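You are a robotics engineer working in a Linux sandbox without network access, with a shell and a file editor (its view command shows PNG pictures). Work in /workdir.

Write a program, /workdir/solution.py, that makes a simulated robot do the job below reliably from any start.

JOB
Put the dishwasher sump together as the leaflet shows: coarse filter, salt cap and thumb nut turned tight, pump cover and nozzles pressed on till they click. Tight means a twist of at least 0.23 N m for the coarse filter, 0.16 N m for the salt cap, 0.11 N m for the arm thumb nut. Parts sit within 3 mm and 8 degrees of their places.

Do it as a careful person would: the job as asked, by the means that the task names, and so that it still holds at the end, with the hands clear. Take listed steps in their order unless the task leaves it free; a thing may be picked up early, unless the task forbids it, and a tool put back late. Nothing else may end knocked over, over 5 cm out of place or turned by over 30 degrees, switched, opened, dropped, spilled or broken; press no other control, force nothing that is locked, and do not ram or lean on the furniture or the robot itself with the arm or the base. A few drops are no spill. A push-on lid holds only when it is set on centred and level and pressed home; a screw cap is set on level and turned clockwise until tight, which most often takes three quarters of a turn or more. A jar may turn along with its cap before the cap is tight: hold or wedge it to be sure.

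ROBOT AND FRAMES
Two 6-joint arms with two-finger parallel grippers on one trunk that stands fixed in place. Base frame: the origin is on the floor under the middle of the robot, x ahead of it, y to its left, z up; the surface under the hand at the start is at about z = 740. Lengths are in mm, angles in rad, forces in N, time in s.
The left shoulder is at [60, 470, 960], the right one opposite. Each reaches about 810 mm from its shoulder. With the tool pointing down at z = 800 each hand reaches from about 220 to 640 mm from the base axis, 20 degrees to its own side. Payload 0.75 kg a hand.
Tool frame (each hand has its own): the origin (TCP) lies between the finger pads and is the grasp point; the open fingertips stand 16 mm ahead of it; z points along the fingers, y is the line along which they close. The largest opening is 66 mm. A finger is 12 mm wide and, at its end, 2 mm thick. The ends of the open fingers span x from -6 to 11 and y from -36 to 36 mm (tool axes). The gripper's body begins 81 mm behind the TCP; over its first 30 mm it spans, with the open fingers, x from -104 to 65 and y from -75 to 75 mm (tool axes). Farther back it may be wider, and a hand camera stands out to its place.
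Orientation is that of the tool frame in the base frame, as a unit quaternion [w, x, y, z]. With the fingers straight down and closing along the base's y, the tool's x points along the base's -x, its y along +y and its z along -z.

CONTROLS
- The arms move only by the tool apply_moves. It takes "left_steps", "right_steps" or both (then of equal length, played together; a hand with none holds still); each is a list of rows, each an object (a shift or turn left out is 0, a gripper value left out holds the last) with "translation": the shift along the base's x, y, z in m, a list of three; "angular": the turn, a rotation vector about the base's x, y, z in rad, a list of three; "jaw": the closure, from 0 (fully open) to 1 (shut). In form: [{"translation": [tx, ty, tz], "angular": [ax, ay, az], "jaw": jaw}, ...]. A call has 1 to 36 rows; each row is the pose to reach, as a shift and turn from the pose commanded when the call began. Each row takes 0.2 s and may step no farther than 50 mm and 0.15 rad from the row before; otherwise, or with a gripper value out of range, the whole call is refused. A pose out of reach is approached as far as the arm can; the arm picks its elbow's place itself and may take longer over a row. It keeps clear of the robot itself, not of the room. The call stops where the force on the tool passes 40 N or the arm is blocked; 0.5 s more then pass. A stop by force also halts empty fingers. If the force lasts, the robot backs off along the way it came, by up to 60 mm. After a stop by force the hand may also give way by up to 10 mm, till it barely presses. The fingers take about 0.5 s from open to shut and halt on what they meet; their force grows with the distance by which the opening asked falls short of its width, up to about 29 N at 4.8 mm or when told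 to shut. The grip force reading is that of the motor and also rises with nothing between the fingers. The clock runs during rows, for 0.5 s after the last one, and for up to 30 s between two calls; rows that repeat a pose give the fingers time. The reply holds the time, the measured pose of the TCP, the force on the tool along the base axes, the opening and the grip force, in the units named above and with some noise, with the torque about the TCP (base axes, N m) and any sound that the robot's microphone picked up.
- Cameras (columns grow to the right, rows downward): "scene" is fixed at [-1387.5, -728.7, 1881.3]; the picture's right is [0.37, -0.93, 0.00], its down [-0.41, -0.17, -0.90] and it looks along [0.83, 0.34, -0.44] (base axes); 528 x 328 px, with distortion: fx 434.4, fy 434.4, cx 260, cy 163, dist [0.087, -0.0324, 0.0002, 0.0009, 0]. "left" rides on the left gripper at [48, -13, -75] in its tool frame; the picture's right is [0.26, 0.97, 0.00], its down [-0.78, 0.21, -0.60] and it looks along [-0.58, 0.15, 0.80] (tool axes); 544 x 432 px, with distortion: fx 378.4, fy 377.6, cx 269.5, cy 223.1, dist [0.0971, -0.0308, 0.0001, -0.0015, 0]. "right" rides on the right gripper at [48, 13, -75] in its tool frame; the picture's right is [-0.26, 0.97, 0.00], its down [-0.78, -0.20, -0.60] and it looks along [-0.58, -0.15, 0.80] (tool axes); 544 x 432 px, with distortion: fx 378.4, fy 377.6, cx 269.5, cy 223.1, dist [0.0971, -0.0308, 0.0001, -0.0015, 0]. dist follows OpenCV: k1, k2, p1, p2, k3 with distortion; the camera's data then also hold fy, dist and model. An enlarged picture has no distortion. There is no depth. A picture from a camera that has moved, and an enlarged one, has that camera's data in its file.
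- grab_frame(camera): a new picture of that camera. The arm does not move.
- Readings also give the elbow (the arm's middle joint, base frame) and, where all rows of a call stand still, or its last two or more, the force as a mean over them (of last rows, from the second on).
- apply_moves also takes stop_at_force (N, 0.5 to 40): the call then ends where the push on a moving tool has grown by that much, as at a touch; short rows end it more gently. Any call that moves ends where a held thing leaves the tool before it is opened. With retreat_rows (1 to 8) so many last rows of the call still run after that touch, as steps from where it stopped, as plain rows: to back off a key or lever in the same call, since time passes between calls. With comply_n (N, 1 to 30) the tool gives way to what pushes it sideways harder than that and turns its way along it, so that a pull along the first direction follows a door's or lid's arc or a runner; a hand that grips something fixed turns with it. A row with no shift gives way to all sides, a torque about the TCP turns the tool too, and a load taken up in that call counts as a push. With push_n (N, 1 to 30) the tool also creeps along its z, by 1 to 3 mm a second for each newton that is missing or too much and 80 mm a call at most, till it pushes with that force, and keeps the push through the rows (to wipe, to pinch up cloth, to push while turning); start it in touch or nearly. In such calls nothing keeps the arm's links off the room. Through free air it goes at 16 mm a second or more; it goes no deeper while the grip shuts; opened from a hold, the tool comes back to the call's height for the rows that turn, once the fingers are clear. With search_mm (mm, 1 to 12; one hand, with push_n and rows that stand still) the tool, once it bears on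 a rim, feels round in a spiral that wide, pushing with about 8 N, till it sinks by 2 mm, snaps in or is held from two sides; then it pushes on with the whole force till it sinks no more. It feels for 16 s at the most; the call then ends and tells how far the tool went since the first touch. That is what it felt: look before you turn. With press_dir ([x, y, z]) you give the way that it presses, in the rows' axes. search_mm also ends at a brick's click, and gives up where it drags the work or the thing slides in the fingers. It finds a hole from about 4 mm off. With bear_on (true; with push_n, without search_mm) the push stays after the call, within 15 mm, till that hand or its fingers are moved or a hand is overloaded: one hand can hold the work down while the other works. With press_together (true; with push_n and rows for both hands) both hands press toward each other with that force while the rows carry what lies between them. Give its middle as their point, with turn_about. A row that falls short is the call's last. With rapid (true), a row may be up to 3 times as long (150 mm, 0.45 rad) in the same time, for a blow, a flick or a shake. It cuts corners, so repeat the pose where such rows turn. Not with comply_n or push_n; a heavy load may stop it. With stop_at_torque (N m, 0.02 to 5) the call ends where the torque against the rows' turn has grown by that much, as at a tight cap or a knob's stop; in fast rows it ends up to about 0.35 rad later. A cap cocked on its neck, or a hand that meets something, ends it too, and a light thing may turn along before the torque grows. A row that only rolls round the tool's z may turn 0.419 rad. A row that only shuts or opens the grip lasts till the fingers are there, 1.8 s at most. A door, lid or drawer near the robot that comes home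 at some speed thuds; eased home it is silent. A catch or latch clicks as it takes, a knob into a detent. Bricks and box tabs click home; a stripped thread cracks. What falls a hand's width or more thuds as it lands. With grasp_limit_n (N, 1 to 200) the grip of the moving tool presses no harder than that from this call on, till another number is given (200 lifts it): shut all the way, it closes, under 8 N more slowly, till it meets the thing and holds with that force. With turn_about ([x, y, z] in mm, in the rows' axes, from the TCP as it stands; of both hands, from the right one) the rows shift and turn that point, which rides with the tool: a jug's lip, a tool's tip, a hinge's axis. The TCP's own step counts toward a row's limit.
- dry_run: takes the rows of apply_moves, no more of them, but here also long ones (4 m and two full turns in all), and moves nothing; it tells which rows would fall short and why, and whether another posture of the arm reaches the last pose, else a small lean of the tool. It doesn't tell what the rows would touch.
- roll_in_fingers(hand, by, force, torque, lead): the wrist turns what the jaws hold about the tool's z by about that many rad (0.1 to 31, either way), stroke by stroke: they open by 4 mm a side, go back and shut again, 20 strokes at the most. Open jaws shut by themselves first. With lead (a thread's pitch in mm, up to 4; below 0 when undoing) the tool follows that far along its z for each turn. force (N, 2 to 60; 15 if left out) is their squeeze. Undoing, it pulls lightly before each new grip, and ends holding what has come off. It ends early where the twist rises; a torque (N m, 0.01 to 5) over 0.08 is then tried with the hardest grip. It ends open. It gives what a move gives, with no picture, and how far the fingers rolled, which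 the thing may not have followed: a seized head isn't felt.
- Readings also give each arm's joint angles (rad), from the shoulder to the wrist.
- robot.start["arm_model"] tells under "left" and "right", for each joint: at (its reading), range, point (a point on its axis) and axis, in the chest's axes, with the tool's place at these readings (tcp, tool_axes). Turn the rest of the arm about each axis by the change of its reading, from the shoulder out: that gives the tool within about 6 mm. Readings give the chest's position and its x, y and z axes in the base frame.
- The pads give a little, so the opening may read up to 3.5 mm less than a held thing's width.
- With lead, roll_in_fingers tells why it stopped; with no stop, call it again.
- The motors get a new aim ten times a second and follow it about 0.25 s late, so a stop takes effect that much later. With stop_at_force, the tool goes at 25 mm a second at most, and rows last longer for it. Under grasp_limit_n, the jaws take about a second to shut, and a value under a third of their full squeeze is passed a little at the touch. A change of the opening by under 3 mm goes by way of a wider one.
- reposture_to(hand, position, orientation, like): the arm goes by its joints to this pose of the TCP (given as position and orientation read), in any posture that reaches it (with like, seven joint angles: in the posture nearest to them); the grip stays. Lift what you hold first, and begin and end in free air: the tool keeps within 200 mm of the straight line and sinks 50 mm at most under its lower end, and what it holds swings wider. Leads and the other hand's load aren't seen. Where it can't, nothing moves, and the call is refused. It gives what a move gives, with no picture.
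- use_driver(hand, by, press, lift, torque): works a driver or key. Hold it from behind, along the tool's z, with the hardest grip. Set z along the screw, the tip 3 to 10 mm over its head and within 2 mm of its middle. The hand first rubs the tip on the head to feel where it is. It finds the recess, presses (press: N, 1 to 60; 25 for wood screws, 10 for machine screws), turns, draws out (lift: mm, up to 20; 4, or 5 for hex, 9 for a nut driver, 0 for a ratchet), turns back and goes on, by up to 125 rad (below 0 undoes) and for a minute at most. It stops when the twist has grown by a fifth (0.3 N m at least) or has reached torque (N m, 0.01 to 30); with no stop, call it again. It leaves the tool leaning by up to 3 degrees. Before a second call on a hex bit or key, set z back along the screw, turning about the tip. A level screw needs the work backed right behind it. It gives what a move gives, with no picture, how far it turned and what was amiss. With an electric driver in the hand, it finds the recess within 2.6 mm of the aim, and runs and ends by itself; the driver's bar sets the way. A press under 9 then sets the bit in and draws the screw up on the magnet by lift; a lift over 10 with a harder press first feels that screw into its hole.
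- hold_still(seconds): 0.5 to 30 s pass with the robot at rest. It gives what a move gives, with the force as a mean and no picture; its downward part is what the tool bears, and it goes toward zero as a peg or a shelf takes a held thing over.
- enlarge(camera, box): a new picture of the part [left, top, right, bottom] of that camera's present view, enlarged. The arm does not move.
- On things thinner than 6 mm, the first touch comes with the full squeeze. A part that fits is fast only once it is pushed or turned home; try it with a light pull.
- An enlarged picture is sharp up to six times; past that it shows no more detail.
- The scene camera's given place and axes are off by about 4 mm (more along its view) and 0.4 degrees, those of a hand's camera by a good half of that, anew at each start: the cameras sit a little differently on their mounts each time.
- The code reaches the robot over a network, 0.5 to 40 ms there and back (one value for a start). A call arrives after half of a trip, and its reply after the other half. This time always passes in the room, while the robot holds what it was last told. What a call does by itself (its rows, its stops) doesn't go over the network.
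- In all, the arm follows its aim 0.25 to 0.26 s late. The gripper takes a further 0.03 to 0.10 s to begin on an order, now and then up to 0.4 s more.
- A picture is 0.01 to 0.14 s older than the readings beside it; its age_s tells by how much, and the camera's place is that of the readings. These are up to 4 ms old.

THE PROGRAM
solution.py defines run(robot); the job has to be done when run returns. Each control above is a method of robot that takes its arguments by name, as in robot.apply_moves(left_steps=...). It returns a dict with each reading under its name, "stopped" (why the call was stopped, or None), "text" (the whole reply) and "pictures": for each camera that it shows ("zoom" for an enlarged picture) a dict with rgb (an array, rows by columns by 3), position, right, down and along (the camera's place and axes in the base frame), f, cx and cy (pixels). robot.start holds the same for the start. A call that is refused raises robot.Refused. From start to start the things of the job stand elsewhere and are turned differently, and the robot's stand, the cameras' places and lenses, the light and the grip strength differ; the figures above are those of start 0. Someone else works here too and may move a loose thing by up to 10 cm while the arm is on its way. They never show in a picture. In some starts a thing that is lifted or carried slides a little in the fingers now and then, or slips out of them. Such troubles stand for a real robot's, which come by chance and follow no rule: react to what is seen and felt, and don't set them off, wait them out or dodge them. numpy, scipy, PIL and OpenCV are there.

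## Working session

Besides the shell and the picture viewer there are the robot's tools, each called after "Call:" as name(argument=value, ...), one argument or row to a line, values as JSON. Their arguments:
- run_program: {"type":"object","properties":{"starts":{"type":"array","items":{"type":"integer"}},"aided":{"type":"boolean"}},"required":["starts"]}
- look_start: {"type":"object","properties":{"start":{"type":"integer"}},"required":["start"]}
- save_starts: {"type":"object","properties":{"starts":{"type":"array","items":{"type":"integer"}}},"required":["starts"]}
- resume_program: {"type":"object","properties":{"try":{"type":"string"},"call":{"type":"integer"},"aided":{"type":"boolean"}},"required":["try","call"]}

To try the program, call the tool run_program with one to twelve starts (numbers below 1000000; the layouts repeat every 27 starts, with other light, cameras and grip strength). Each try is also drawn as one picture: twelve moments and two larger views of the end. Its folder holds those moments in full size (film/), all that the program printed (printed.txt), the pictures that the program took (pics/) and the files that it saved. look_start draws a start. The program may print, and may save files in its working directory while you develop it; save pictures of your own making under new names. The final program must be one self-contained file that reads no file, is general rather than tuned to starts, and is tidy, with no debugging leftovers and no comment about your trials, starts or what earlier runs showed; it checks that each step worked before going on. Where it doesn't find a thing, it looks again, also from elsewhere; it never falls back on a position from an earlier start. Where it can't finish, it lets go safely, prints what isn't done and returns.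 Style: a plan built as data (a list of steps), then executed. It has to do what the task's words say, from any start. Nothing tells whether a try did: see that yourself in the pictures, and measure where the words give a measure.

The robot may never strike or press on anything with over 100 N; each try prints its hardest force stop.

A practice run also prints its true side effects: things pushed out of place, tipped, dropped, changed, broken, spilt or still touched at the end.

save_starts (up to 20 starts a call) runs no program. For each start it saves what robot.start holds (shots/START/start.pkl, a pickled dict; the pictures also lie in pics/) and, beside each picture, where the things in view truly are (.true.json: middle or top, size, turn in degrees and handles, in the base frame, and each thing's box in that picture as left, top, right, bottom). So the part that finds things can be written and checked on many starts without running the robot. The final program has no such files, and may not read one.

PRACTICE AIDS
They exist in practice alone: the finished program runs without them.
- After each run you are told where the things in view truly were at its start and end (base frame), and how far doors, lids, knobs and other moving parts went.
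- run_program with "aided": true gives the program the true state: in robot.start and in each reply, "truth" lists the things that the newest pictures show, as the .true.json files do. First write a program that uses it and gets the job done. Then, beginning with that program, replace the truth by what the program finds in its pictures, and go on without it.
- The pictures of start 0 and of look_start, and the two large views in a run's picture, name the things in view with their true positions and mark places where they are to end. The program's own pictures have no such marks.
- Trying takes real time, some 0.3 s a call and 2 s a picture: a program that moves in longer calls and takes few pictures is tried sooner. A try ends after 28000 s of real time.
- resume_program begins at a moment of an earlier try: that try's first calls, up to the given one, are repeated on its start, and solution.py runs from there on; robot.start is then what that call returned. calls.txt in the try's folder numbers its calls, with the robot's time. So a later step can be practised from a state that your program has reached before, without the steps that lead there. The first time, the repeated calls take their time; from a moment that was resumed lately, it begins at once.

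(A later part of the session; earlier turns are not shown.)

```bash
cd /workdir && cat src/f_hand.py src/g_eyes.py src/h_room.py
```

```text
# ---------------------------------------------------------------- one hand: moving it past the joints' friction

DOWN = np.diag([-1.0, 1.0, -1.0])
FULL_OPENING = 66.0
ROLL = np.array([0, 0, 0, 0, 0, 1.0])
STILL, SINKING = np.zeros(6, int), np.array([0, 1, 0, 0, 0, 0])       # the ways that the joints go


def between_poses(start, end, share):
    axes = turn(share * turn_of(end[:3, :3] @ start[:3, :3].T)) @ start[:3, :3]
    return pose(start[:3, 3] + share * (end[:3, 3] - start[:3, 3]), axes)


class Hand:
    """Poses given to and by a hand are true ones; joints are as the motors read them."""

    STIFFNESS = np.array([135, 265, 227, 75, 70, 8.0]) * 1000       # N mm for a radian
    WIGGLE = 0.026

    def __init__(self, robot, world, side):
        self.robot, self.world, self.side = robot, world, side
        self.arm = Arm(side, robot.start)
        self.errors = np.zeros(6)
        self.slots = world.admit(self, np.radians([1.2, 1.0, 1.0, 2.5, 2.0, 2.8]))
        model = robot.start["arm_model"][side]
        tool = pose(np.add(model["tcp"], robot.start["chest position"]),
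                    Rotation.from_matrix(np.transpose(model["tool_axes"])).as_matrix())
        self.whole = Picture(robot.start["pictures"][side])
        self.mount = inverse(tool) @ self.whole.read
        self.camera = Thing(world, "camera", self, self.mount, [1.6, 1.6, 2.5, 0.004, 0.004, 0.004])
        self.trims, self.opening, self.clicked = np.zeros(3), FULL_OPENING, False
        self.held, self.clasp = None, 0.0
        self.note(robot.start)
        self.aim = self.joints
        self.reset()

    def locate(self):
        tool, slopes = self.pose(), np.zeros((6, len(self.world.doubt)))
        slopes[:, self.slots] = np.kron(np.eye(2), tool[:3, :3].T) @ self.arm.slopes(self.joints + self.errors)
        return tool, slopes

    def pose(self):
        return self.arm.tool(self.joints + self.errors)

    def correct(self, change):
        self.errors = self.errors + change

    def solve(self, tool):
        return self.arm.solve(tool) - self.errors

    def reaches(self, tool):
        return self.arm.allows(self.solve(tool))

    def note(self, reply):
        self.reply, self.joints = reply, self.arm.reading(reply)
        self.width = reply[self.side + "_width"]
        self.force = np.array(reply[self.side + "_wrist_force"])
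        self.torque = np.array(reply[self.side + "_ft_torque"])

    def reset(self):
        """Give the arm an absolute aim where it stands, so that its commanded pose is known."""
        self.aim = self.joints + self.lag(self.joints, STILL)
        tool = self.arm.tool(self.aim)
        orientation = np.roll(Rotation.from_matrix(tool[:3, :3]).as_quat(), 1)
        self.note(self.robot.reposture_to(hand=self.side, position=tool[:3, 3].tolist(), orientation=orientation.tolist()))

    def lag(self, joints, ways):
        """How far the aim has to lead each joint that goes up (1), down (-1) or stays (0)."""
        lever = np.linalg.norm(self.arm.frames(joints)[5][:2, 3] - self.arm.shoulder[:2]) / 1000
        middle = np.array([0, -0.1 - 2.65 * lever, -0.39, 0, 0, 0])
        half = np.array([0.14, 0.26 + 1.67 * lever, 0.39, 0.04, 0.1, 0])
        return np.radians(middle + ways * half) + self.trims[ways[1]] * np.eye(6)[1]

    def play(self, aims, openings=None, **options):
        """Send these joint aims as rows, with more rows where they lie far apart. Tell why it stopped, if it did."""
        rows, last = [], self.aim
        for aim, opening in zip(aims, [self.opening] * len(aims) if openings is None else openings):
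            steps = np.array([self.arm.slopes(joints) @ (aim - last) for joints in np.linspace(last, aim, 4)])
            count = int((np.linalg.norm(steps.reshape(4, 2, 3), axis=2) / (42, 0.115)).max()) + 1
            rows += [(last + (aim - last) * (k + 1) / count, opening) for k in range(count)]
            last = aim
        while rows:
            start, steps = self.arm.tool(self.aim), []
            while rows and len(steps) < 36 and (not steps or np.linalg.norm(steps[-1]["angular"]) < 2.2):
                self.aim, self.opening = rows.pop(0)
                tool = self.arm.tool(self.aim)
                steps.append({"translation": ((tool[:3, 3] - start[:3, 3]) / 1000).tolist(),
                              "angular": turn_of(tool[:3, :3] @ start[:3, :3].T).tolist(),
                              "jaw": float(np.clip(1 - self.opening / FULL_OPENING, 0, 1))})
            self.note(self.robot.apply_moves(**{self.side + "_steps": steps}, **options))
            self.clicked |= "heard: snap" in self.reply["text"]
            stopped = self.reply["stopped"] or "out of reach" in self.reply["text"] and "out of reach"
            if stopped:
                self.reset()
                return stopped
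        return None

    def lead(self, path, push=0.0, least=7e-4, ways=STILL):
        """The aims that take the joints along a path, with a push downward (N), and the ways they last go."""
        aims, mark = [], self.joints
        for joints in path:
            moved = abs(joints - mark) > least
            ways, mark = np.where(moved, np.sign(joints - mark), ways).astype(int), np.where(moved, joints, mark)
            if not aims:
                aims.append(self.joints + self.lag(self.joints, ways) + self.pushing(self.joints, push))
            aims.append(joints + self.lag(joints, ways) + self.pushing(joints, push))
        return aims, ways

    def pushing(self, joints, force):
        """How far the aim has to lead the joints for that push downward (N)."""
        return -force * self.arm.slopes(joints)[2] / self.STIFFNESS

    def wiggled(self, aims):
        """The robot lets its joints' aims stray until the tool's turn is half a degree off; a roll clears that."""
        aims = [*aims, aims[-1]]
        return [aim + self.WIGGLE * ROLL * ((len(aims) - k + 1) % 2) for k, aim in enumerate(aims)]

    def follow(self, path, rest=1):
        """Go along a path of joints in free air, and learn from the miss in height how large the friction is."""
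        aims, ways = self.lead(path)
        aims = self.wiggled(aims)
        stopped = self.play(aims + aims[-1:] * rest)
        if rest and not stopped:
            rise = self.arm.slopes(self.joints)[2]
            self.trims[ways[1]] += 0.3 * np.clip(rise @ (path[-1] - self.joints), -3, 3) / rise[1]
        return stopped

    def line(self, tool, step, start=None):
        start = self.pose() if start is None else start
        count = int(math.dist(start[:3, 3], tool[:3, 3]) / step) + 1
        return [self.solve(between_poses(start, tool, (k + 1) / count)) for k in range(count)]

    def glide(self, tool, step=12.0, rest=1):
        return self.follow(self.line(tool, step), rest)

    def steer(self, path, push=0.0, rest=1, **options):
        """Go along a path with the aim leading the joints as it does now, and a further push downward (N)."""
        lead = self.aim - self.joints
        aims = self.wiggled([joints + lead + self.pushing(joints, push) for joints in path])
        return self.play(aims + aims[-1:] * rest, **options)

    def centred(self, joints, tool, point):
        """These joints, with the light wrist turned so that a point of the tool is over its place in a pose."""
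        frame, slopes = self.arm.tool(joints + self.errors), self.arm.slopes(joints + self.errors)[:, 3:]
        shifts = slopes[:2] + np.cross(slopes[3:].T, frame[:3, :3] @ point).T[:2]
        wanted = np.r_[(carry(tool, point) - carry(frame, point))[:2], 20 * turn_of(tool[:3, :3] @ frame[:3, :3].T)]
        return joints + np.r_[0, 0, 0, np.linalg.lstsq(np.vstack([shifts, 20 * slopes[3:]]), wanted, rcond=None)[0]]

    def lower(self, tool, point, tolerance, tries):
        """Come down to a pose from just above, with a point of the tool kept over its place."""
        slack = (self.joints + self.lag(self.joints, SINKING) - self.aim)[1]
        if slack > 0.006:
            self.play([self.aim + (slack - 0.002) * SINKING] * 2)
        for _ in range(tries):
            miss = carry(tool, point) - carry(self.pose(), point)
            trace("lower", miss=miss)
            drop = min(0.0, max(miss[2], 0.6 * miss[2] - 1.5))
            joints = self.solve(shifted(self.pose(), drop * UP))
            if miss[2] > -1 and np.linalg.norm(miss[:2]) < tolerance or not np.isfinite(joints).all():
                return
            joints = self.centred(joints, tool, point)
            if self.steer([(self.joints + joints) / 2, joints][int(drop > -5):]):
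                return

    def enter(self, tool, point, rim, level):
        """Creep down by the shoulder alone, the wrist keeping a point over its place, past a rim to a level.
        Tell whether it got there."""
        due = carry(self.pose(), point)[2]
        while True:
            height = carry(self.pose(), point)[2]
            trace("enter", over=height - level, behind=height - due, force=self.force, miss=(carry(tool, point) - carry(self.pose(), point))[:2])
            if height <= level or height - due > (7 if height < rim + 2.5 else 14) or self.clicked:
                return height <= level or self.clicked
            step = -2.5 * SINKING / self.arm.slopes(self.joints)[2, 1]
            due -= 2.5
            if self.steer([self.centred(self.joints + step / 2, tool, point) + step / 2]):
                return False

    def sink(self, point, floor, patience):
        """Go straight down till a point of the tool is as low as the floor, or trails its aim by the patience (mm)."""
        first, lead, asked = self.pose(), self.aim - self.joints, 0.0
        while True:
            height = carry(self.pose(), point)[2]
            behind = asked - (carry(first, point)[2] - height)
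            trace("sink", over=height - floor, behind=behind, force=self.force, aside=(carry(self.pose(), point) - carry(first, point))[:2])
            if height <= floor or behind > patience or self.clicked:
                return
            asked += np.clip(height - floor - behind, 3.5, 14)
            aim = self.solve(shifted(first, -asked * UP)) + lead
            if not np.isfinite(aim).all() or self.play(self.wiggled([aim]) + [aim]):
                return

    def relax(self):
        """Stop pushing."""
        self.play([self.joints + self.lag(self.joints, STILL)] * 2)

    def hold(self, thing):
        """Count a thing as held from now on."""
        if thing.parent is not self:
            thing.hand_to(self)
        self.held, self.clasp, self.clicked = thing, self.width, False

    def grip(self, opening, rows=3, **options):
        self.play([self.aim] * rows, [opening] * rows, **options)

    def look(self, box=None):
        """A new picture from this hand, whole or enlarged; it also tells where the joints are just now."""
        if box is None:
            picture = self.whole = Picture(self.robot.grab_frame(camera=self.side)["pictures"][self.side])
        else:
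            picture = Picture(self.robot.enlarge(camera=self.side, box=box)["pictures"]["zoom"])
        self.joints = self.arm.solve(picture.read @ inverse(self.mount))
        return picture

# ---------------------------------------------------------------- measuring things in the hands' pictures

TABLE = 740.0


class Eyes:
    """Keeps the things seen so far and measures them anew."""

    def __init__(self, world):
        self.world, self.things = world, []
        self.table = Thing(world, "table", None, pose((0, 0, TABLE)), [0, 0, 0.5, 0, 0, 0])

    def named(self, name):
        return [thing for thing in self.things if thing.name == name]

    def scenery(self, hand, shape, frame, but=None):
        """The fingers and the things that may hide a shape or lie behind it, with their poses in the camera."""
        own, view = inverse(hand.camera.frame), inverse(hand.camera.pose())
        found = [(finger_shape(hand.width), own), (knuckle_shape(hand.width), own)]
        middle = carry(frame, shape.middle)
        for thing in self.things:
            there = view @ thing.pose()
            centres = np.array([middle, carry(there, thing.shape.middle)])
            sizes = np.arcsin(np.minimum(np.array([shape.radius, thing.shape.radius]) / np.linalg.norm(centres, axis=1), 1))
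            if thing is not but and math.acos(min(1.0, unit(centres[0]) @ unit(centres[1]))) < sizes.sum():
                found.append((thing.shape, there))
        return found

    @staticmethod
    def floor(picture, shape, frame):
        """The covariance of a fit's twists that no number of edges takes away, since the shapes are not exact."""
        middle = carry(frame, shape.middle)
        distance = np.linalg.norm(middle)
        blur = 0.04 + 0.2 * distance / picture.focal[0]
        way = frame[:3, :3].T @ middle / distance
        floor = np.diag(np.square([blur] * 3 + [2 * blur / shape.radius + 0.012 * (shape.radius < 70)] * 3))
        floor[:3, :3] += np.outer(way, way) * (2 * blur * distance / shape.radius) ** 2
        return adjoint(pose(shape.middle)) @ floor @ adjoint(pose(shape.middle)).T

    def measure(self, hand, picture, thing, slack=np.zeros(6)):
        """Fit a thing in a picture. It may have moved by the slack (six twists) since it was last known."""
        frame, slopes = self.world.between(hand.camera, thing)
        doubt = slopes @ self.world.doubt @ slopes.T + np.diag(np.square(slack)) + self.floor(picture, thing.shape, frame)
        return fit_shape(picture, thing.shape, frame, doubt, self.scenery(hand, thing.shape, frame, thing))

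    def accept(self, hand, picture, thing, fit, slack):
        """Take a fit in. The thing counts as moved where the fit is not to be explained otherwise."""
        soften = np.linalg.inv(np.eye(6) + fit.weight @ self.floor(picture, thing.shape, fit.frame))
        weight, pull = soften @ fit.weight, soften @ fit.pull
        expected, slopes = self.world.between(hand.camera, thing)
        doubt, urge = slopes @ self.world.doubt @ slopes.T, weight @ twist_of(inverse(expected) @ fit.frame) + pull
        still, moved = (urge @ spread @ np.linalg.solve(np.eye(6) + weight @ spread, urge)
                        for spread in (doubt, doubt + np.diag(np.square(slack))))
        thing.loosen(np.multiply(slack, 1 if moved - still > 10 else 0.03))
        self.world.learn(hand.camera, thing, fit.frame, weight, pull)
        return moved - still

    def sight(self, hand, picture, thing, slack=np.zeros(6), enough=0.42):
        """Measure a thing and take that in, if enough of its edges are there."""
        fit = self.measure(hand, picture, thing, slack)
        seen = fit.share >= enough and fit.count >= 12
        surprise = self.accept(hand, picture, thing, fit, slack) if seen else 0
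        trace("sight", hand=hand, picture=picture, thing=thing, fit=fit, seen=seen, surprise=surprise)
        return seen

    def zoom(self, hand, thing, margin=1.5):
        """An enlarged picture of a thing, or the whole view if its middle is not in it."""
        whole = hand.whole
        middle = carry(inverse(hand.camera.pose()) @ thing.pose(), thing.shape.middle)
        if middle[2] < 20 or not whole.holds(whole.project(middle)):
            return hand.look()
        half = np.clip(margin * thing.shape.radius * whole.focal[0] / middle[2], 45, whole.size[1] / 2) * whole.size / whole.size[1]
        centre = np.clip(whole.project(middle), half, whole.size - half)
        return hand.look([int(round(value)) for value in (*(centre - half), *(centre + half))])

    def sight_fingers(self, hand, picture):
        """The dark fingers against what lies behind them tell how the camera sits on its mount."""
        shape, knuckles = finger_shape(hand.width), knuckle_shape(hand.width)
        prior, slopes = self.world.between(hand.camera, hand)
        frame, stiffness = prior, np.linalg.inv(slopes @ self.world.doubt @ slopes.T)
        for reach in (22, 14, 8, 5, 3):
            outline = Outline(picture, shape, frame, [(knuckles, frame)])
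            outline.select(~outline.known)
            inside = cast_all([(shape, frame)], picture.rays(outline.pixels() + outline.normals))[2] >= 0
            outline.change, outline.known = np.where(inside[:, None], -1.0, 1.0) * np.ones(3), np.ones(len(inside), bool)
            fit = outline.adjust(reach, prior, stiffness)
            frame = fit.frame
        trace("fingers", hand=hand, picture=picture, fit=fit)
        if fit.share > 0.5:
            soften = np.linalg.inv(np.eye(6) + fit.weight @ np.diag(np.square([0.2, 0.15, 0.3, 0.003, 0.003, 0.003])))
            self.world.learn(hand.camera, hand, fit.frame, soften @ fit.weight, soften @ fit.pull)
        return fit.share > 0.5

# ---------------------------------------------------------------- where there is room for a hand

def box_points(xs, ys, zs, spacing=13.0):
    return np.array(list(itertools.product(*[np.linspace(low, high, int((high - low) / spacing) + 2)
                                             for low, high in (xs, ys, zs)])))


@cache
def hand_points(side, opening):
    """Points all over a hand (tool frame), and what share of a margin each needs."""
    points, aside = [], -13 if side == "left" else 13
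    for share in (0, 0.06, 0.14, 0.25, 0.4, 0.6, 0.8, 1):
        for x, y, sign in itertools.product((-2.5 - 19.5 * share, 3.4, 9 + 12 * share), (5.5 * share, 2.3 + 25 * share), (-1, 1)):
            points.append((x, sign * (opening / 2 + y), 16 - 58 * share))
    for sign in (-1, 1):
        points.extend(box_points((-28, 32), (opening / 2 + 3, opening / 2 + 28), (-62, -50), 16) * (1, sign, 1))
    points = np.vstack([points, box_points((-25, 25), (-75, 75), (-94, -81)),
                        box_points((30, 66), (aside - 20, aside + 20), (-95, -70), 19),
                        box_points((-104, -25), (-23, 23), (-125, -90), 18),
                        box_points((-35, 35), (-45, 45), (-190, -110), 31)])
    return points, np.clip(0.15 + (16 - points[:, 2]) / 90, 0, 1)


class Room:
    """A map of the heights over the table, grown by a number of margins."""

    CELL, CORNER, SIZE = 2.0, np.array([100.0, -640.0]), (420, 640)
    MARGINS = np.array([0.0, 2, 4, 6, 10, 14, 20])
    TRUNK = (203, 190)

    def __init__(self, fixed, solids):
        heights = fixed.copy()
        for shape, frame in solids:
            points = carry(frame, shape.relief)
            np.maximum.at(heights, self.cells(points), points[:, 2].astype(np.float32))
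        self.grown = np.array([cv2.dilate(heights, self.disc(margin)) + margin / 2 for margin in self.MARGINS])

    @classmethod
    def disc(cls, radius):
        steps = np.arange(-int(radius / cls.CELL), int(radius / cls.CELL) + 1) * cls.CELL
        return (np.hypot(steps, steps[:, None]) <= radius + 0.5).astype(np.uint8)

    @classmethod
    def cells(cls, points):
        index = np.round((points[..., :2] - cls.CORNER) / cls.CELL).astype(int)
        return index[..., 0].clip(0, cls.SIZE[0] - 1), index[..., 1].clip(0, cls.SIZE[1] - 1)

    def clearance(self, points, shares=1.0):
        """The margin (mm, up to 20) that all these points keep; below 0 where they are inside something."""
        over = points[:, 2] - self.grown[(slice(None), *self.cells(points))]
        margins = np.where(over[0] > 0, self.MARGINS[(over > 0).sum(0) - 1] + 1, np.maximum(over[0], -20))
        return min(20.0, np.where(margins > 0, margins / shares, margins).min())

    def hand_clearance(self, hand, joints, cloud, lift=0.0):
        """The margin of a hand's points and of its forearm, which must also keep off the trunk."""
        frames = hand.arm.frames(joints + hand.errors)
        bone = np.vstack([np.linspace(frames[2][:3, 3], frames[4][:3, 3], 11), frames[5][:3, 3]])
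        if (abs(bone[:, :2]) < self.TRUNK).all(1).any():
            return -20.0
        forearm = bone[:, None] + 42 * unit(np.array([(0, 0, -1.0), (1, 0, -0.6), (-1, 0, -0.6), (0, 1, -0.6), (0, -1, -0.6)]))
        return min(self.clearance(carry(frames[-1], cloud[0]) + lift * UP, cloud[1]), self.clearance(forearm.reshape(-1, 3)))
```

```bash
cd /workdir && cat src/i_work.py src/j_route.py
```

```text
# ---------------------------------------------------------------- moving about the table

class Trouble(Exception):
    """Something did not work."""


class Cell:
    """The robot at its table."""

    def __init__(self, robot):
        self.robot, self.world = robot, World()
        self.eyes = Eyes(self.world)
        self.hands = [Hand(robot, self.world, side) for side in ("left", "right")]
        self.fixed = np.full(Room.SIZE, TABLE - 1, np.float32)

    def solids(self, *without):
        without = (*without, *(hand.held for hand in self.hands))
        return [(thing.shape, thing.pose()) for thing in self.eyes.things if thing not in without]

    def room(self, *without):
        return Room(self.fixed, self.solids(*without))

    @staticmethod
    def cloud(hand):
        """The points of a hand and of what it holds."""
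        points, shares = hand_points(hand.side, round(max(hand.width, hand.opening)))
        if hand.held:
            load = carry(hand.held.frame, hand.held.shape.skeleton)
            points, shares = np.vstack([points, load]), np.r_[shares, np.ones(len(load))]
        return points, np.maximum(shares, 0.7)

    @staticmethod
    def raised(hand, joints, height):
        """The joints for the same tool at that height, drawn toward the shoulder where it doesn't reach."""
        tool = hand.arm.tool(joints + hand.errors)
        inward = unit((hand.arm.shoulder - tool[:3, 3]) * (1, 1, 0))
        for back in range(0, 200, 3):
            lifted = hand.solve(shifted(tool, max(0, height - tool[2, 3]) * UP + back * inward))
            if hand.arm.allows(lifted) or not back and height <= tool[2, 3]:
                return lifted
        return joints

    def rise(self, hand, height):
        start = hand.pose()[2, 3]
        steps = np.linspace(0, height, int(height / 9) + 2)[1:]
        self.check(hand, hand.follow([self.raised(hand, hand.joints, start + step) for step in steps]))

    @staticmethod
    def check(hand, stopped):
        if stopped:
            raise Trouble(f"the {hand.side} arm was stopped: {stopped}")

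    def travel(self, hand, tool, rest=3):
        """Park the other hand, then go to a pose."""
        other = self.hands[hand is self.hands[0]]
        self.park(other)
        self.go(hand, tool, rest)

    def go(self, hand, tool, rest):
        """Go up as far as needed, over, and down to a pose."""
        room, cloud, goal = self.room(), self.cloud(hand), hand.solve(tool)
        if not np.isfinite(goal).all():
            raise Trouble(f"the {hand.side} hand doesn't reach")
        heights = hand.pose()[2, 3], tool[2, 3]
        for level in np.arange(min(heights), max(*heights, 1000) + 20, 15):
            first, last = self.raised(hand, hand.joints, level), self.raised(hand, goal, level)
            over = np.linspace(first, last, int(max(abs(last - first) / (0.03, 0.04, 0.05, 0.1, 0.1, 0.15))) + 2)
            if all(room.hand_clearance(hand, joints, cloud) >= 15 for joints in over):
                break
        up = [self.raised(hand, hand.joints, height) for height in np.arange(level, heights[0] + 1, -28)[::-1]]
        down = [self.raised(hand, goal, height) for height in np.arange(level, heights[1] + 1, -28)]
        stopped = hand.follow([*up, *down, goal], rest)
        trace("travel", hand=hand, level=level, tool=tool)
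        self.check(hand, stopped)

    def park(self, hand):
        tool = pose((330, math.copysign(420, hand.arm.shoulder[1]), 1080), DOWN)
        if math.dist(hand.pose()[:3, 3], tool[:3, 3]) > 50:
            self.go(hand, tool, rest=0)

    def vantage(self, hand, target, distance, azimuth, tilt=0.0):
        """A clear pose, as near as can be to the given one, from which the camera sees a point above the fingers."""
        room, cloud = self.room(), self.cloud(hand)
        radial = math.atan2(*(target - hand.arm.shoulder)[1::-1])
        options = itertools.product((0, 30, 60, 100, 150, 220), (0, 0.3, 0.6, 1), np.arange(-0.3, 1.0, 0.1))
        for farther, swing, lean in sorted(options, key=lambda o: o[0] / 150 + o[1] + abs(o[2] - tilt)):
            axes = turn(UP * (azimuth + swing * wrap(radial - azimuth))) @ turn((0, -lean, 0)) @ DOWN
            eye = pose(axes=axes) @ hand.camera.frame
            tool = pose(target - carry(eye, (distance + farther) * unit(np.array([0, -0.28, 1]))), axes)
            if hand.reaches(tool) and room.hand_clearance(hand, hand.solve(tool), cloud) >= 15:
                return tool
        raise Trouble(f"the {hand.side} hand has no place to look from")

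    def overlook(self, hand, eye, target):
        """A clear pose with the camera at this place, or nearer to the shoulder, and the target above the fingers."""
        room, cloud = self.room(), self.cloud(hand)
        sight = turn((math.atan(0.2), 0, 0))
        for back in range(0, 300, 15):
            place = eye + back * unit((hand.arm.shoulder - eye) * (1, 1, 0))
            along = unit(target - place)
            right = unit(np.cross(along, (0, 1, 0)))
            options = []
            for roll in np.radians(np.arange(0, 360, 15)):
                axes = np.c_[right, np.cross(along, right), along] @ turn(UP * roll) @ sight.T
                tool = pose(place, axes) @ inverse(hand.camera.frame)
                joints = hand.solve(tool)
                if hand.arm.allows(joints) and abs(joints[3]) < 1.3 and room.hand_clearance(hand, joints, cloud) >= 15:
                    options.append((abs(joints[5]) + 2 * abs(joints[3]), tool))
            if options:
                return min(options, key=lambda option: option[0])[1]
        raise Trouble(f"the {hand.side} hand has no place to look from")

    def view(self, hand, thing, azimuth, tilt=0.0):
        """Go where a thing is seen from near by."""
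        distance = np.clip(3 * thing.shape.radius, 135, 230)
        self.travel(hand, self.vantage(hand, carry(thing.pose(), thing.shape.middle), distance, azimuth, tilt))

    def inspect(self, hand, thing, slack, azimuth, tilt=0.0):
        self.view(hand, thing, azimuth, tilt)
        return self.eyes.sight(hand, self.eyes.zoom(hand, thing), thing, slack)

# ---------------------------------------------------------------- choosing hand and grip

TILTS = np.radians(np.arange(0, 58, 3))
ALL_ROUND = tuple(np.radians(np.arange(-180, 180, 10)))


@dataclass(frozen=True)
class Grip:
    """Where the fingers take a part."""

    size: tuple                 # of what they hold: its diameter, or its length and thickness
    tips: float                 # height of the fingertips over the part's foot
    highest: float = 0.0        # the same, where the part is only fetched
    at: tuple = (0, 0)
    ways: tuple = ALL_ROUND     # the directions in the part toward which the tool may lean
    period: float = 1e-9        # the turn after which the part fits again

    def tool(self, way, tilt):
        """The tool's pose in the part when it leans that way by that much."""
        tip = 3.4 + 3 * min(tilt / 0.45, 1)
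        axes = turn(UP * way) @ turn((0, -tilt, 0)) @ DOWN
        return pose((*self.at, self.tips + (8.4 - tip) * math.sin(tilt)), axes) @ pose((-tip, 0, -15.65))

    def width(self, way):
        return self.size[0] if len(self.size) == 1 else abs(heading(way)[1::-1]) @ self.size

    def opening(self, way):
        return min(FULL_OPENING, round(self.width(way)) + 12)


@dataclass(frozen=True)
class Leg:
    """One carry: who takes the part and how, and where it is set down (on its seat if there is no spot)."""

    merit: float
    hand: Hand
    tilt: float
    way: float
    yaw: float                  # of the part in its seat or spot
    spot: np.ndarray = None


def free_spots(room, shape, hands, period):
    """Free places for a part on the table, the roomiest and nearest to the hands first."""
    free = cv2.distanceTransform((room.grown[0] < TABLE).astype(np.uint8), cv2.DIST_L2, 5) * Room.CELL
    yaws = np.arange(0, period if shape.radius > 60 else 0.1, math.pi / 6)
    found, chosen = [], []
    for x, y, yaw in itertools.product(range(295, 520, 15), range(-240, 241, 15), yaws):
        spot = pose((x, y, TABLE), yaw=yaw)
        points = carry(spot, shape.relief[::7])
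        gap = free[Room.cells(points)].min()
        if gap > 12 and points[:, 0].min() > 270:
            stretch = max(math.dist((x, y), hand.arm.shoulder[:2]) for hand in hands)
            found.append((min(gap, 45) - 0.2 * max(0, stretch - 570), spot))
    for _, spot in sorted(found, key=lambda item: -item[0]):
        if len(chosen) < 4 + 3 * len(yaws) and all(
                np.linalg.norm(twist_of(inverse(other) @ spot) / (45, 45, 1, 1, 1, 0.4)) > 1 for other in chosen):
            chosen.append(spot)
    return chosen


class Router:
    """Finds the best way to carry a part to its seat: at one go, or by a spot on the table where it changes hands.
    Merits are 0 at best."""

    CHANGE, HOPELESS = 7.0, -70.0

    def __init__(self, hands, room, grip):
        self.hands, self.room, self.grip = hands, room, grip

    def margin(self, hand, joints, way):
        return self.room.hand_clearance(hand, joints, hand_points(hand.side, self.grip.opening(way)), lift=2.0)

    def rate(self, hand, frame, way, tilt, hover):
        """How well a hand can come down from that much higher to its grip on a part at this pose."""
        tool = frame @ self.grip.tool(way, tilt)
        joints = hand.solve(tool)
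        above = hand.solve(shifted(tool, hover * UP)) if hand.arm.allows(joints) else joints
        if not hand.arm.allows(above):
            return -math.inf
        margin, elbow = self.margin(hand, joints, way), min(joints[2], above[2])
        return (min(margin - 14, 0) - 3 * max(0, 5 - margin) - 0.8 * abs(joints[5]) - 2 * abs(joints[3])
                - 16 * max(0, 0.85 - elbow))

    def ratings(self, frame, hover=25, tilt_cost=2):
        """For each hand, the rating of each tilt and way with the part at this pose."""
        return {hand: np.array([[self.rate(hand, frame, way, tilt, hover) - tilt_cost * tilt * (1 + tilt)
                                 for way in self.grip.ways] for tilt in TILTS]) for hand in self.hands}

    def seat_ratings(self, seat, entry):
        return self.ratings(seat, entry + 22, 10)

    @staticmethod
    def best(ratings):
        return max(table.max() for table in ratings.values())

    def leg(self, here, there, spot=None):
        ways, legs = np.array(self.grip.ways), []
        yaws = ways - ways[:, None]
        fits = abs(wrap(yaws, self.grip.period)) < 1e-6
        for hand in self.hands:
            merits = np.where(fits, here[hand][:, :, None] + there[hand][:, None], -np.inf)
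            tilt, first, second = np.unravel_index(merits.argmax(), merits.shape)
            legs.append(Leg(merits.max(), hand, TILTS[tilt], ways[first], yaws[first, second], spot))
        return max(legs, key=lambda leg: leg.merit)

    def first_leg(self, thing, there, direct=True):
        """The first leg of the best route to a seat with these ratings; its merit is that of the whole route."""
        here = self.ratings(thing.pose())
        best = self.leg(here, there)
        if not direct:
            best = replace(best, merit=-math.inf)
        hopeful = self.best(here) + self.best(there) - self.CHANGE > best.merit
        for spot in free_spots(self.room, thing.shape, self.hands, self.grip.period) if hopeful else ():
            between = self.ratings(spot)
            first = self.leg(here, between, spot)
            merit = first.merit + self.leg(between, there).merit - self.CHANGE
            if merit > best.merit:
                best = replace(first, merit=merit)
        return best

    def stroke_length(self, hand, axis, tool):
        """How far (rad) a hand at this pose can turn clockwise round an upright axis."""
        for angle in np.arange(0.05, 5, 0.1):
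            joints = hand.solve(axis @ pose(yaw=-angle) @ inverse(axis) @ tool)
            if not hand.arm.allows(joints) or joints[2] < 0.62 or self.margin(hand, joints, 0) < 4:
                break
        return max(0.0, angle - 0.1)

    def best_stroke(self, frame):
        """The hand, tilt and way from which a part at this pose can be turned farthest."""
        legs = []
        for hand, ratings in self.ratings(frame, 22, 0).items():
            for tilt, row in zip(TILTS, ratings):
                good = row > -17
                for k in np.flatnonzero(good & ~np.roll(good, -1)):
                    length = self.stroke_length(hand, frame, frame @ self.grip.tool(self.grip.ways[k], tilt))
                    legs.append(Leg(math.log(min(length, 3) + 1e-3) - 1.5 * tilt, hand, tilt, self.grip.ways[k], -length))
        return max(legs, key=lambda leg: leg.merit, default=None)
```

```bash
cd /workdir && cat src/k_skills.py src/w_plan.py
```

```text
# ---------------------------------------------------------------- taking, setting, pressing, turning

class Lost(Trouble):
    """A thing is not where it was thought to be."""

    def __init__(self, thing):
        super().__init__(f"the {thing.name} is not where it was")
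        self.thing = thing


NUDGED = np.array([2.5, 2.5, 0, 0, 0, 0.03])                # how far a thing on the table may have moved unseen
SLID = np.array([1.5, 1.5, 1.5, 0.05, 0.05, 0.05])          # the same for one in the fingers, or just let go of
EXACT = np.array([0.2, 0.2, 0.3, 0.003, 0.003, 0.02])
FINGERTIPS = np.array([3.0, 0, 15])


class Skills:
    """What a hand can do with a part."""

    def __init__(self, cell):
        self.cell, self.eyes = cell, cell.eyes

    def close_on(self, thing, grip, leg, look=True):
        """Come down over a thing and shut the fingers on it."""
        hand = leg.hand
        hand.opening = grip.opening(leg.way)
        hover = min(45, max(14, thing.shape.skeleton[:, 2].max() - grip.tips + 7))
        self.cell.travel(hand, shifted(thing.pose() @ grip.tool(leg.way, leg.tilt), hover * UP), rest=1)
        if look and not self.eyes.sight(hand, self.eyes.zoom(hand, thing), thing, NUDGED, 0.3):
            raise Lost(thing)
        tool = thing.pose() @ grip.tool(leg.way, leg.tilt)
        hand.lower(tool, FINGERTIPS, 1.0, 5)
        miss = carry(tool, FINGERTIPS) - carry(hand.pose(), FINGERTIPS)
        if np.linalg.norm(miss[:2]) > 3.5 or miss[2] < -3.5:
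            raise Trouble(f"the fingers did not get down round the {thing.name}")
        hand.grip(0.0, 4)
        trace("shut", hand=hand, thing=thing, width=hand.width, expected=grip.width(leg.way), miss=miss)
        if abs(hand.width - grip.width(leg.way) + 0.8) > 3:
            raise Lost(thing)

    def take(self, thing, grip, leg):
        hand = leg.hand
        hand.opening = grip.opening(leg.way)
        if not self.cell.inspect(hand, thing, NUDGED, yaw_of(thing.pose()) + leg.way, leg.tilt):
            raise Lost(thing)
        self.close_on(thing, grip, leg)
        contact = pose((*grip.at, grip.tips + 2), yaw=leg.way)
        frame = inverse(hand.pose()) @ thing.pose()
        frame[1, 3] -= (frame @ contact)[1, 3]
        thing.put(hand, frame, [1.0, 0.15, 0.7, 0.012, 0.03, 0.02], contact)
        hand.hold(thing)
        self.cell.rise(hand, 25)
        self.check_hold(hand)
        trace("held", thing=thing, change=deg(twist_of(inverse(frame @ contact) @ thing.frame @ contact)))

    def check_hold(self, hand):
        """Feel and see that the part is still between the fingers, and how it sits there."""
        if hand.width < hand.clasp - 4:
            raise Lost(hand.held)
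        self.eyes.sight(hand, self.eyes.zoom(hand, hand.held, 1.25), hand.held, SLID, 0.35)

    def let_go(self, hand, parent):
        thing = hand.held
        hand.relax()
        thing.hand_to(parent)
        thing.loosen([0.7, 0.7, 1.5, 0.02, 0.02, 0.02])
        hand.held = None
        hand.grip(min(FULL_OPENING, hand.clasp + 10))
        self.cell.rise(hand, 25)

    def set_down(self, hand, spot):
        """Stand the held part on the table, without pressing: a light part would spring away."""
        thing = hand.held
        self.cell.travel(hand, shifted(spot @ inverse(thing.frame), 16 * UP), rest=1)
        self.check_hold(hand)
        goal = shifted(spot @ inverse(thing.frame), 6 * UP)
        hand.lower(goal, thing.frame[:3, 3], 3.0, 2)
        hand.enter(goal, thing.frame[:3, 3], TABLE, TABLE + 1.8)
        self.let_go(hand, self.eyes.table)
        x, y, _ = thing.frame[:3, 3]
        thing.put(self.eyes.table, pose((x, y, 0), yaw=yaw_of(thing.frame)), [2, 2, 0.05, 0.001, 0.001, 0.04])

    def put_away(self, hand):
        """Stand the held part on the roomiest spot that the hand reaches as it holds it."""
        room, cloud, options = self.cell.room(), self.cell.cloud(hand), []
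        for spot, yaw in itertools.product(free_spots(room, hand.held.shape, [hand], math.pi), ALL_ROUND):
            tool = spot @ pose(yaw=yaw) @ inverse(hand.held.frame)
            if hand.reaches(tool) and hand.reaches(shifted(tool, 30 * UP)):
                joints = hand.solve(tool)
                options.append((room.hand_clearance(hand, joints, cloud, 4) - abs(joints[5]), spot @ pose(yaw=yaw)))
        if not options:
            raise Trouble(f"there is no room to put the {hand.held.name} down")
        self.set_down(hand, max(options, key=lambda option: option[0])[1])

    def insert(self, hand, base, seat, entry, leeway):
        """Bring the held part over its seat and let it down. Tell how far over the seat it ends."""
        thing, sump = hand.held, self.eyes.named("sump")[0]

        def tool(height, aside=(0, 0, 0)):
            return shifted(base.pose() @ seat, height * UP + aside) @ inverse(thing.frame)

        for attempt, stray in enumerate([0, 0] + [1.3] * 5 + [2.5] * 7):
            for _ in range(2):
                self.cell.travel(hand, tool(entry + 19))
                whole = hand.look()
                for target in dict.fromkeys((sump, base)):
                    if not self.eyes.sight(hand, whole, target, NUDGED):
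                        raise Lost(target)
                self.check_hold(hand)
                if np.linalg.norm(turn_of(inverse(hand.pose()) @ tool(0))) < 0.03:
                    break
            goal = tool(entry + 5, stray * heading(2.4 * attempt))
            floor, foot = (base.pose() @ seat)[2, 3], thing.frame[:3, 3]
            hand.lower(goal, foot, 0.8, 4)
            entered = hand.enter(goal, foot, floor + entry, floor + max(entry - 3.5, 1.5))
            if entered and entry:
                hand.sink(foot, floor - 1.0, 7)
            trace("entered", thing=thing, entered=entered, entry=entry, clicked=hand.clicked,
                  off=deg(twist_of(inverse(base.pose() @ seat) @ thing.pose())))
            over = thing.pose()[2, 3] - floor
            if entered and (over < leeway or attempt > 2):
                return over
            self.cell.rise(hand, 12)
        raise Trouble(f"the {thing.name} does not go on")

    @staticmethod
    def press(hand):
        """Push the held part down, harder and harder, till it clicks."""
        for _ in range(7):
            if hand.clicked or hand.steer([hand.joints], 3.0):
                break
            trace("press", clicked=hand.clicked, force=hand.force, z=hand.held.pose()[2, 3])
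        return hand.clicked

    @staticmethod
    def stroke(hand, axis, length, twist, felt):
        """Turn the held part clockwise about an upright axis, adding to the twists felt. Tell whether it got tight."""
        start, ways = inverse(axis) @ hand.pose(), SINKING
        for angle in np.linspace(0, length, max(4, int(length / 0.2)) + 1)[1:]:
            joints = hand.solve(axis @ pose((0, 0, -0.4 * angle), yaw=-angle) @ start)
            if not np.isfinite(joints).all():
                break
            aims, ways = hand.lead([joints], 2.0, 0.006, ways)
            if hand.play(aims[1:]):
                break
            along = hand.pose()[:3, 2]
            felt.append(hand.torque @ along / along[2])
            trace("turn", angle=math.degrees(angle), felt=felt[-1])
            rise = np.subtract(felt[-3:], np.median([0] * 5 + felt[:-3]))
            if angle > 0.35 and len(rise) == 3 and rise.mean() > twist + 0.09 and rise.min() > 0.7 * twist:
                return True
        return False

    def tighten(self, thing, base, middle, grip, twist):
        """Turn a part, stroke by stroke, till it is felt to be tight in two strokes running. Tell the last hand."""
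        router = Router(self.cell.hands, self.cell.room(thing), grip)
        felt, tight = {hand: [] for hand in self.cell.hands}, 0
        for _ in range(32):
            hand = thing.parent
            if hand is base:
                leg = router.best_stroke(thing.pose())
                if leg is None:
                    break
                hand, length = leg.hand, -leg.yaw
                self.close_on(thing, grip, leg, look=False)
                hand.hold(thing)
            else:
                length = router.stroke_length(hand, pose(thing.pose()[:3, 3]), hand.pose())
            axis = pose((*carry(base.pose(), (*middle, 0))[:2], thing.pose()[2, 3]))
            trace("stroke", hand=hand, thing=thing, height=axis[2, 3] - TABLE)
            tight = tight + 1 if self.stroke(hand, axis, max(length, 0.3), twist, felt[hand]) else 0
            self.let_go(hand, base)
            thing.put(base, pose((*middle, thing.frame[2, 3]), yaw=yaw_of(thing.frame)), [0.2, 0.2, 1.5, 0.003, 0.003, 0.1])
            whole = hand.look()
            self.eyes.sight(hand, whole, base, NUDGED)
            self.eyes.sight(hand, whole, thing)
            trace("truth", thing=thing)
            if tight == 2:
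                return hand
        raise Trouble(f"the {thing.name} does not get tight")

    def drag(self, thing, grip, leg, shift):
        """Slide a thing over the table."""
        hand = leg.hand
        self.close_on(thing, grip, leg, look=False)
        hand.hold(thing)
        goal = shifted(hand.pose(), shift)
        stopped = hand.glide(goal, 4)
        for _ in range(4):
            miss = (goal[:3, 3] - hand.pose()[:3, 3]) * (1, 1, 0)
            trace("drag", miss=miss, F=hand.force, lag=np.degrees(hand.aim - hand.joints))
            if stopped or miss @ unit(shift) < 3:
                break
            stopped = hand.steer(hand.line(shifted(hand.pose(), 0.8 * miss), 4))
        self.let_go(hand, self.eyes.table)
        x, y, _ = thing.frame[:3, 3]
        thing.put(self.eyes.table, pose((x, y, 0), yaw=yaw_of(thing.frame)), [4, 4, 0.05, 0.001, 0.001, 0.1], pose((*grip.at, 0)))
        if not self.cell.inspect(hand, thing, NUDGED, yaw_of(thing.pose()) + leg.way, leg.tilt):
            raise Lost(thing)

# ---------------------------------------------------------------- the plan

@dataclass(frozen=True)
class Step:
    part: str
    grip: Grip
    base: str           # what it goes on
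    seat: tuple         # where its foot comes to rest in the base
    entry: float        # how far over the seat its foot is when it first meets the base
    leeway: float = 2   # how far over the seat it may come to a halt
    click: bool = False
    twist: float = 0.0  # N m, for a part that is turned tight


TAB_WAYS = (0, math.pi, *(side * math.pi / 2 + swing for side in (-1, 1) for swing in (-0.35, -0.2, 0, 0.2, 0.35)))
HUB_WAYS = tuple(side + swing for side in (-math.pi, 0) for swing in (-0.45, -0.22, 0, 0.22, 0.45))
SUMP_GRIPS = (Grip((43,), DECK + 2.5, at=PUMP_WELL), Grip((52,), DECK + 2.5, at=FILTER_NECK), Grip((47.6,), DECK + 3, at=SALT_NECK))

PLAN = [
    Step("seal", Grip((61,), -1), "sump", (*FILTER_NECK, DECK), 10.5, leeway=3.5),
    Step("impeller", Grip((12.6,), 14, 19), "sump", (*PUMP_WELL, DECK), 15.4),
    Step("flat screen", Grip((32, 8), 6, 10, (10, 42), TAB_WAYS, 2 * math.pi), "sump", (-68, 0, 50.2), 6.6),
    Step("pump cover", Grip((50.8,), 12, 21), "sump", (*PUMP_WELL, DECK), 10, click=True),
    Step("fine filter", Grip((45.6,), 50), "sump", (*FILTER_NECK, 10), 46.5),
    Step("salt cap", Grip((56.4,), 5, 10), "sump", (*SALT_NECK, 56.3), 5.4, twist=0.16),
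    Step("bearing ring", Grip((27.6,), 2, 3), "sump", (*SPINDLE, 84), 32.3),
    Step("coarse filter", Grip((51.2,), 44), "sump", (*FILTER_NECK, 26.2), 41.8, twist=0.23),
    Step("spray arm", Grip((37,), 3, 6, (0, 0), HUB_WAYS, math.pi), "sump", (*SPINDLE, 93), 23.3),
    Step("thumb nut", Grip((29.6,), 4, 8), "sump", (*SPINDLE, 116.4), 0, twist=0.11),
    Step("blue nozzle", Grip((16,), 3, 6), "spray arm", (INNER_PEG, 0, BLADE), 7.8, click=True),
    Step("blue nozzle", Grip((16,), 3, 6), "spray arm", (-INNER_PEG, 0, BLADE), 7.8, click=True),
    Step("orange nozzle", Grip((16,), 4, 10), "spray arm", (OUTER_PEG, 0, BLADE), 7.8, click=True),
    Step("orange nozzle", Grip((16,), 4, 10), "spray arm", (-OUTER_PEG, 0, BLADE), 7.8, click=True),
]


class Job:
    """Carries the plan out."""

    def __init__(self, cell, finder):
        self.cell, self.eyes, self.finder, self.skills = cell, cell.eyes, finder, Skills(cell)
        self.fitted, self.threaded = {}, {}

    def loose(self, name):
        return [thing for thing in self.eyes.named(name) if thing not in self.fitted.values()]

    def seats(self, sump):
        """The pose of each step's part when all are on a sump at this pose."""
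        bases, seats = {"sump": sump}, {}
        for step in PLAN:
            seats[step] = bases[step.part] = bases[step.base] @ pose(step.seat)
        return seats

    def prospect(self, sump, frame):
        """How well all seats, and all parts near it, could be reached with the sump at this pose."""
        hands, others, merits = self.cell.hands, self.cell.solids(sump), []
        room = Room(self.cell.fixed, [*others, (sump.shape, frame)])
        for step, seat in self.seats(frame).items():
            router = Router(hands, room, step.grip)
            merits.append(router.best(router.seat_ratings(seat, step.entry)))
        for name, grip in {step.part: step.grip for step in PLAN}.items():
            for thing in self.loose(name):
                if self.behind(thing, sump):
                    room = Room(self.cell.fixed, [*self.cell.solids(sump, thing), (sump.shape, frame)])
                    router = Router(hands, room, replace(grip, tips=max(grip.tips, grip.highest)))
                    merits.append(router.best(router.ratings(thing.pose())))
        return np.clip(np.add(merits, 16), -100, 0).sum()

    @staticmethod
    def behind(thing, sump):
        x, y, _ = thing.pose()[:3, 3] - sump.pose()[:3, 3]
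        return x > 0 and abs(y) < 200

    def draw_near(self):
        """Pull the sump a little nearer where it, or a part behind it, is hard to reach."""
        sump, = self.eyes.named("sump")
        start, room = sump.pose(), self.cell.room(sump)
        rim = sump.shape.skeleton[abs(sump.shape.skeleton[:, 2] - DECK) < 0.1] * (1, 1, 0) + 3 * UP
        best, now = None, self.prospect(sump, start)
        for angle in np.radians([180, 150, 210, 120, 240, 90, 270]) if now < -12 else ():
            free = list(itertools.takewhile(lambda shift: room.clearance(carry(shifted(start, shift), rim)) > 4,
                                            np.outer(np.arange(7, 38, 5), heading(angle))))
            gain = self.prospect(sump, shifted(start, free[-1])) - now if len(free) > 2 else 0
            if gain > (best[0] if best else 8):
                best = gain, free[-1]
        trace("prospect", now=now, best=best)
        if best is None:
            return
        options = []
        for grip in SUMP_GRIPS:
            router = Router(self.cell.hands, self.cell.room(), grip)
            leg = router.leg(router.ratings(start), router.ratings(shifted(start, best[1])))
            lever = abs(np.cross(start[:3, :2] @ grip.at, unit(best[1]))[2])
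            options.append((leg.merit - 0.15 * lever, grip, leg))
        _, grip, leg = max(options, key=lambda option: option[0])
        self.skills.drag(sump, grip, leg, best[1])

    def fetch(self):
        """Bring to the front the parts that would be hard to take once the sump is built up."""
        sump, = self.eyes.named("sump")
        built = []
        for step, seat in self.seats(sump.pose()).items():
            for thing in self.loose(step.part):
                later = Router(self.cell.hands, Room(self.cell.fixed, self.cell.solids(thing) + built), step.grip)
                if self.behind(thing, sump) and later.best(later.ratings(thing.pose())) < -16:
                    grip = replace(step.grip, tips=max(step.grip.tips, step.grip.highest))
                    router = Router(self.cell.hands, self.cell.room(thing), grip)
                    leg = router.first_leg(thing, later.seat_ratings(seat, step.entry), direct=False)
                    trace("fetch", thing=thing, leg=leg)
                    if leg.merit > Router.HOPELESS:
                        self.attempt(self.move, thing, grip, leg, tries=1)
            built.append((SHAPES[step.part], seat))

    def move(self, thing, grip, leg):
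        self.skills.take(thing, grip, leg)
        self.skills.set_down(leg.hand, leg.spot @ pose(yaw=leg.yaw))

    def bring(self, step, base):
        """Take the step's part, by way of the table if need be. Tell the part and how it is to be turned on its seat."""
        for _ in range(3):
            if not self.loose(step.part):
                self.finder.seek(step.part)
            options = []
            for thing in self.loose(step.part):
                router = Router(self.cell.hands, self.cell.room(thing), step.grip)
                options.append((router.first_leg(thing, router.seat_ratings(base.pose() @ pose(step.seat), step.entry)), thing))
            leg, thing = max(options, key=lambda option: option[0].merit)
            trace("route", thing=thing, leg=leg)
            if leg.merit < 2 * Router.HOPELESS:
                break
            if leg.spot is None:
                self.skills.take(thing, step.grip, leg)
                return thing, leg.yaw
            self.move(thing, step.grip, leg)
        raise Trouble(f"no hand can bring the {step.part} to its place")

    def fit(self, step):
        """Set the step's part on its seat, make it fast and see that it sits right."""
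        base, = self.eyes.named(step.base)
        thing, felt = self.threaded.get(step), True
        if thing not in self.eyes.things:
            thing, yaw = self.bring(step, base)
            hand = thing.parent
            over = self.skills.insert(hand, base, pose(step.seat, yaw=yaw), step.entry, step.entry if step.click else step.leeway)
            felt = self.skills.press(hand) if step.click else over < 2 or step.twist > 0
        if step.twist:
            self.threaded[step] = thing
            hand = self.skills.tighten(thing, base, step.seat[:2], step.grip, step.twist)
        else:
            self.skills.let_go(hand, base)
        if step.click and not felt:
            raise Trouble(f"the {step.part} did not click")
        self.confirm(hand, thing, base, step, felt)
        self.fitted[step] = thing

    def confirm(self, hand, thing, base, step, felt):
        """See that a part sits on its seat. Where it was felt to get there, only a clear sight speaks against that."""
        self.cell.view(hand, thing, yaw_of(hand.pose()) + math.pi, math.acos(min(1.0, -hand.pose()[2, 2])))
        self.eyes.sight(hand, hand.look(), base, NUDGED)
        picture = self.eyes.zoom(hand, thing)
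        free = self.eyes.measure(hand, picture, thing, SLID)
        found = inverse(base.pose()) @ hand.camera.pose() @ free.frame
        seat = pose((*step.seat[:2], thing.frame[2, 3] if step.twist else step.seat[2]), yaw=yaw_of(found))
        thing.put(base, seat, EXACT)
        home = self.eyes.measure(hand, picture, thing, SLID / 4)
        off = twist_of(inverse(seat) @ found)
        trace("seated", thing=thing, free=free.share, off=deg(off), home=home.share, felt=bool(felt))
        trace("truth", thing=thing)
        if max(free.share, home.share) < 0.35:
            raise Lost(thing)
        if (np.linalg.norm(off.reshape(2, 3), axis=1) > (2.8, 0.1)).any() and (not felt or free.share > max(0.8, home.share + 0.2)):
            thing.put(base, found, SLID)
            raise Trouble(f"the {step.part} does not sit right")

    def attempt(self, action, *arguments, tries=3):
        for _ in range(tries):
            try:
                action(*arguments)
                return True
            except Trouble as trouble:
                trace("TROUBLE", what=str(trouble))
                self.recover(trouble)
        return False

    def recover(self, trouble):
        for hand in self.cell.hands:
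            if hand.held and hand.width > hand.clasp - 4:
                self.cell.rise(hand, 30)
                self.skills.put_away(hand)
            elif hand.held:
                self.skills.let_go(hand, self.eyes.table)
            elif hand.width < 60:
                hand.grip(min(FULL_OPENING, hand.width + 14))
                self.cell.rise(hand, 30)
        if isinstance(trouble, Lost) and trouble.thing.name != "sump":
            self.eyes.things.remove(trouble.thing)
            self.finder.seek(trouble.thing.name, trouble.thing.pose()[:3, 3])
```

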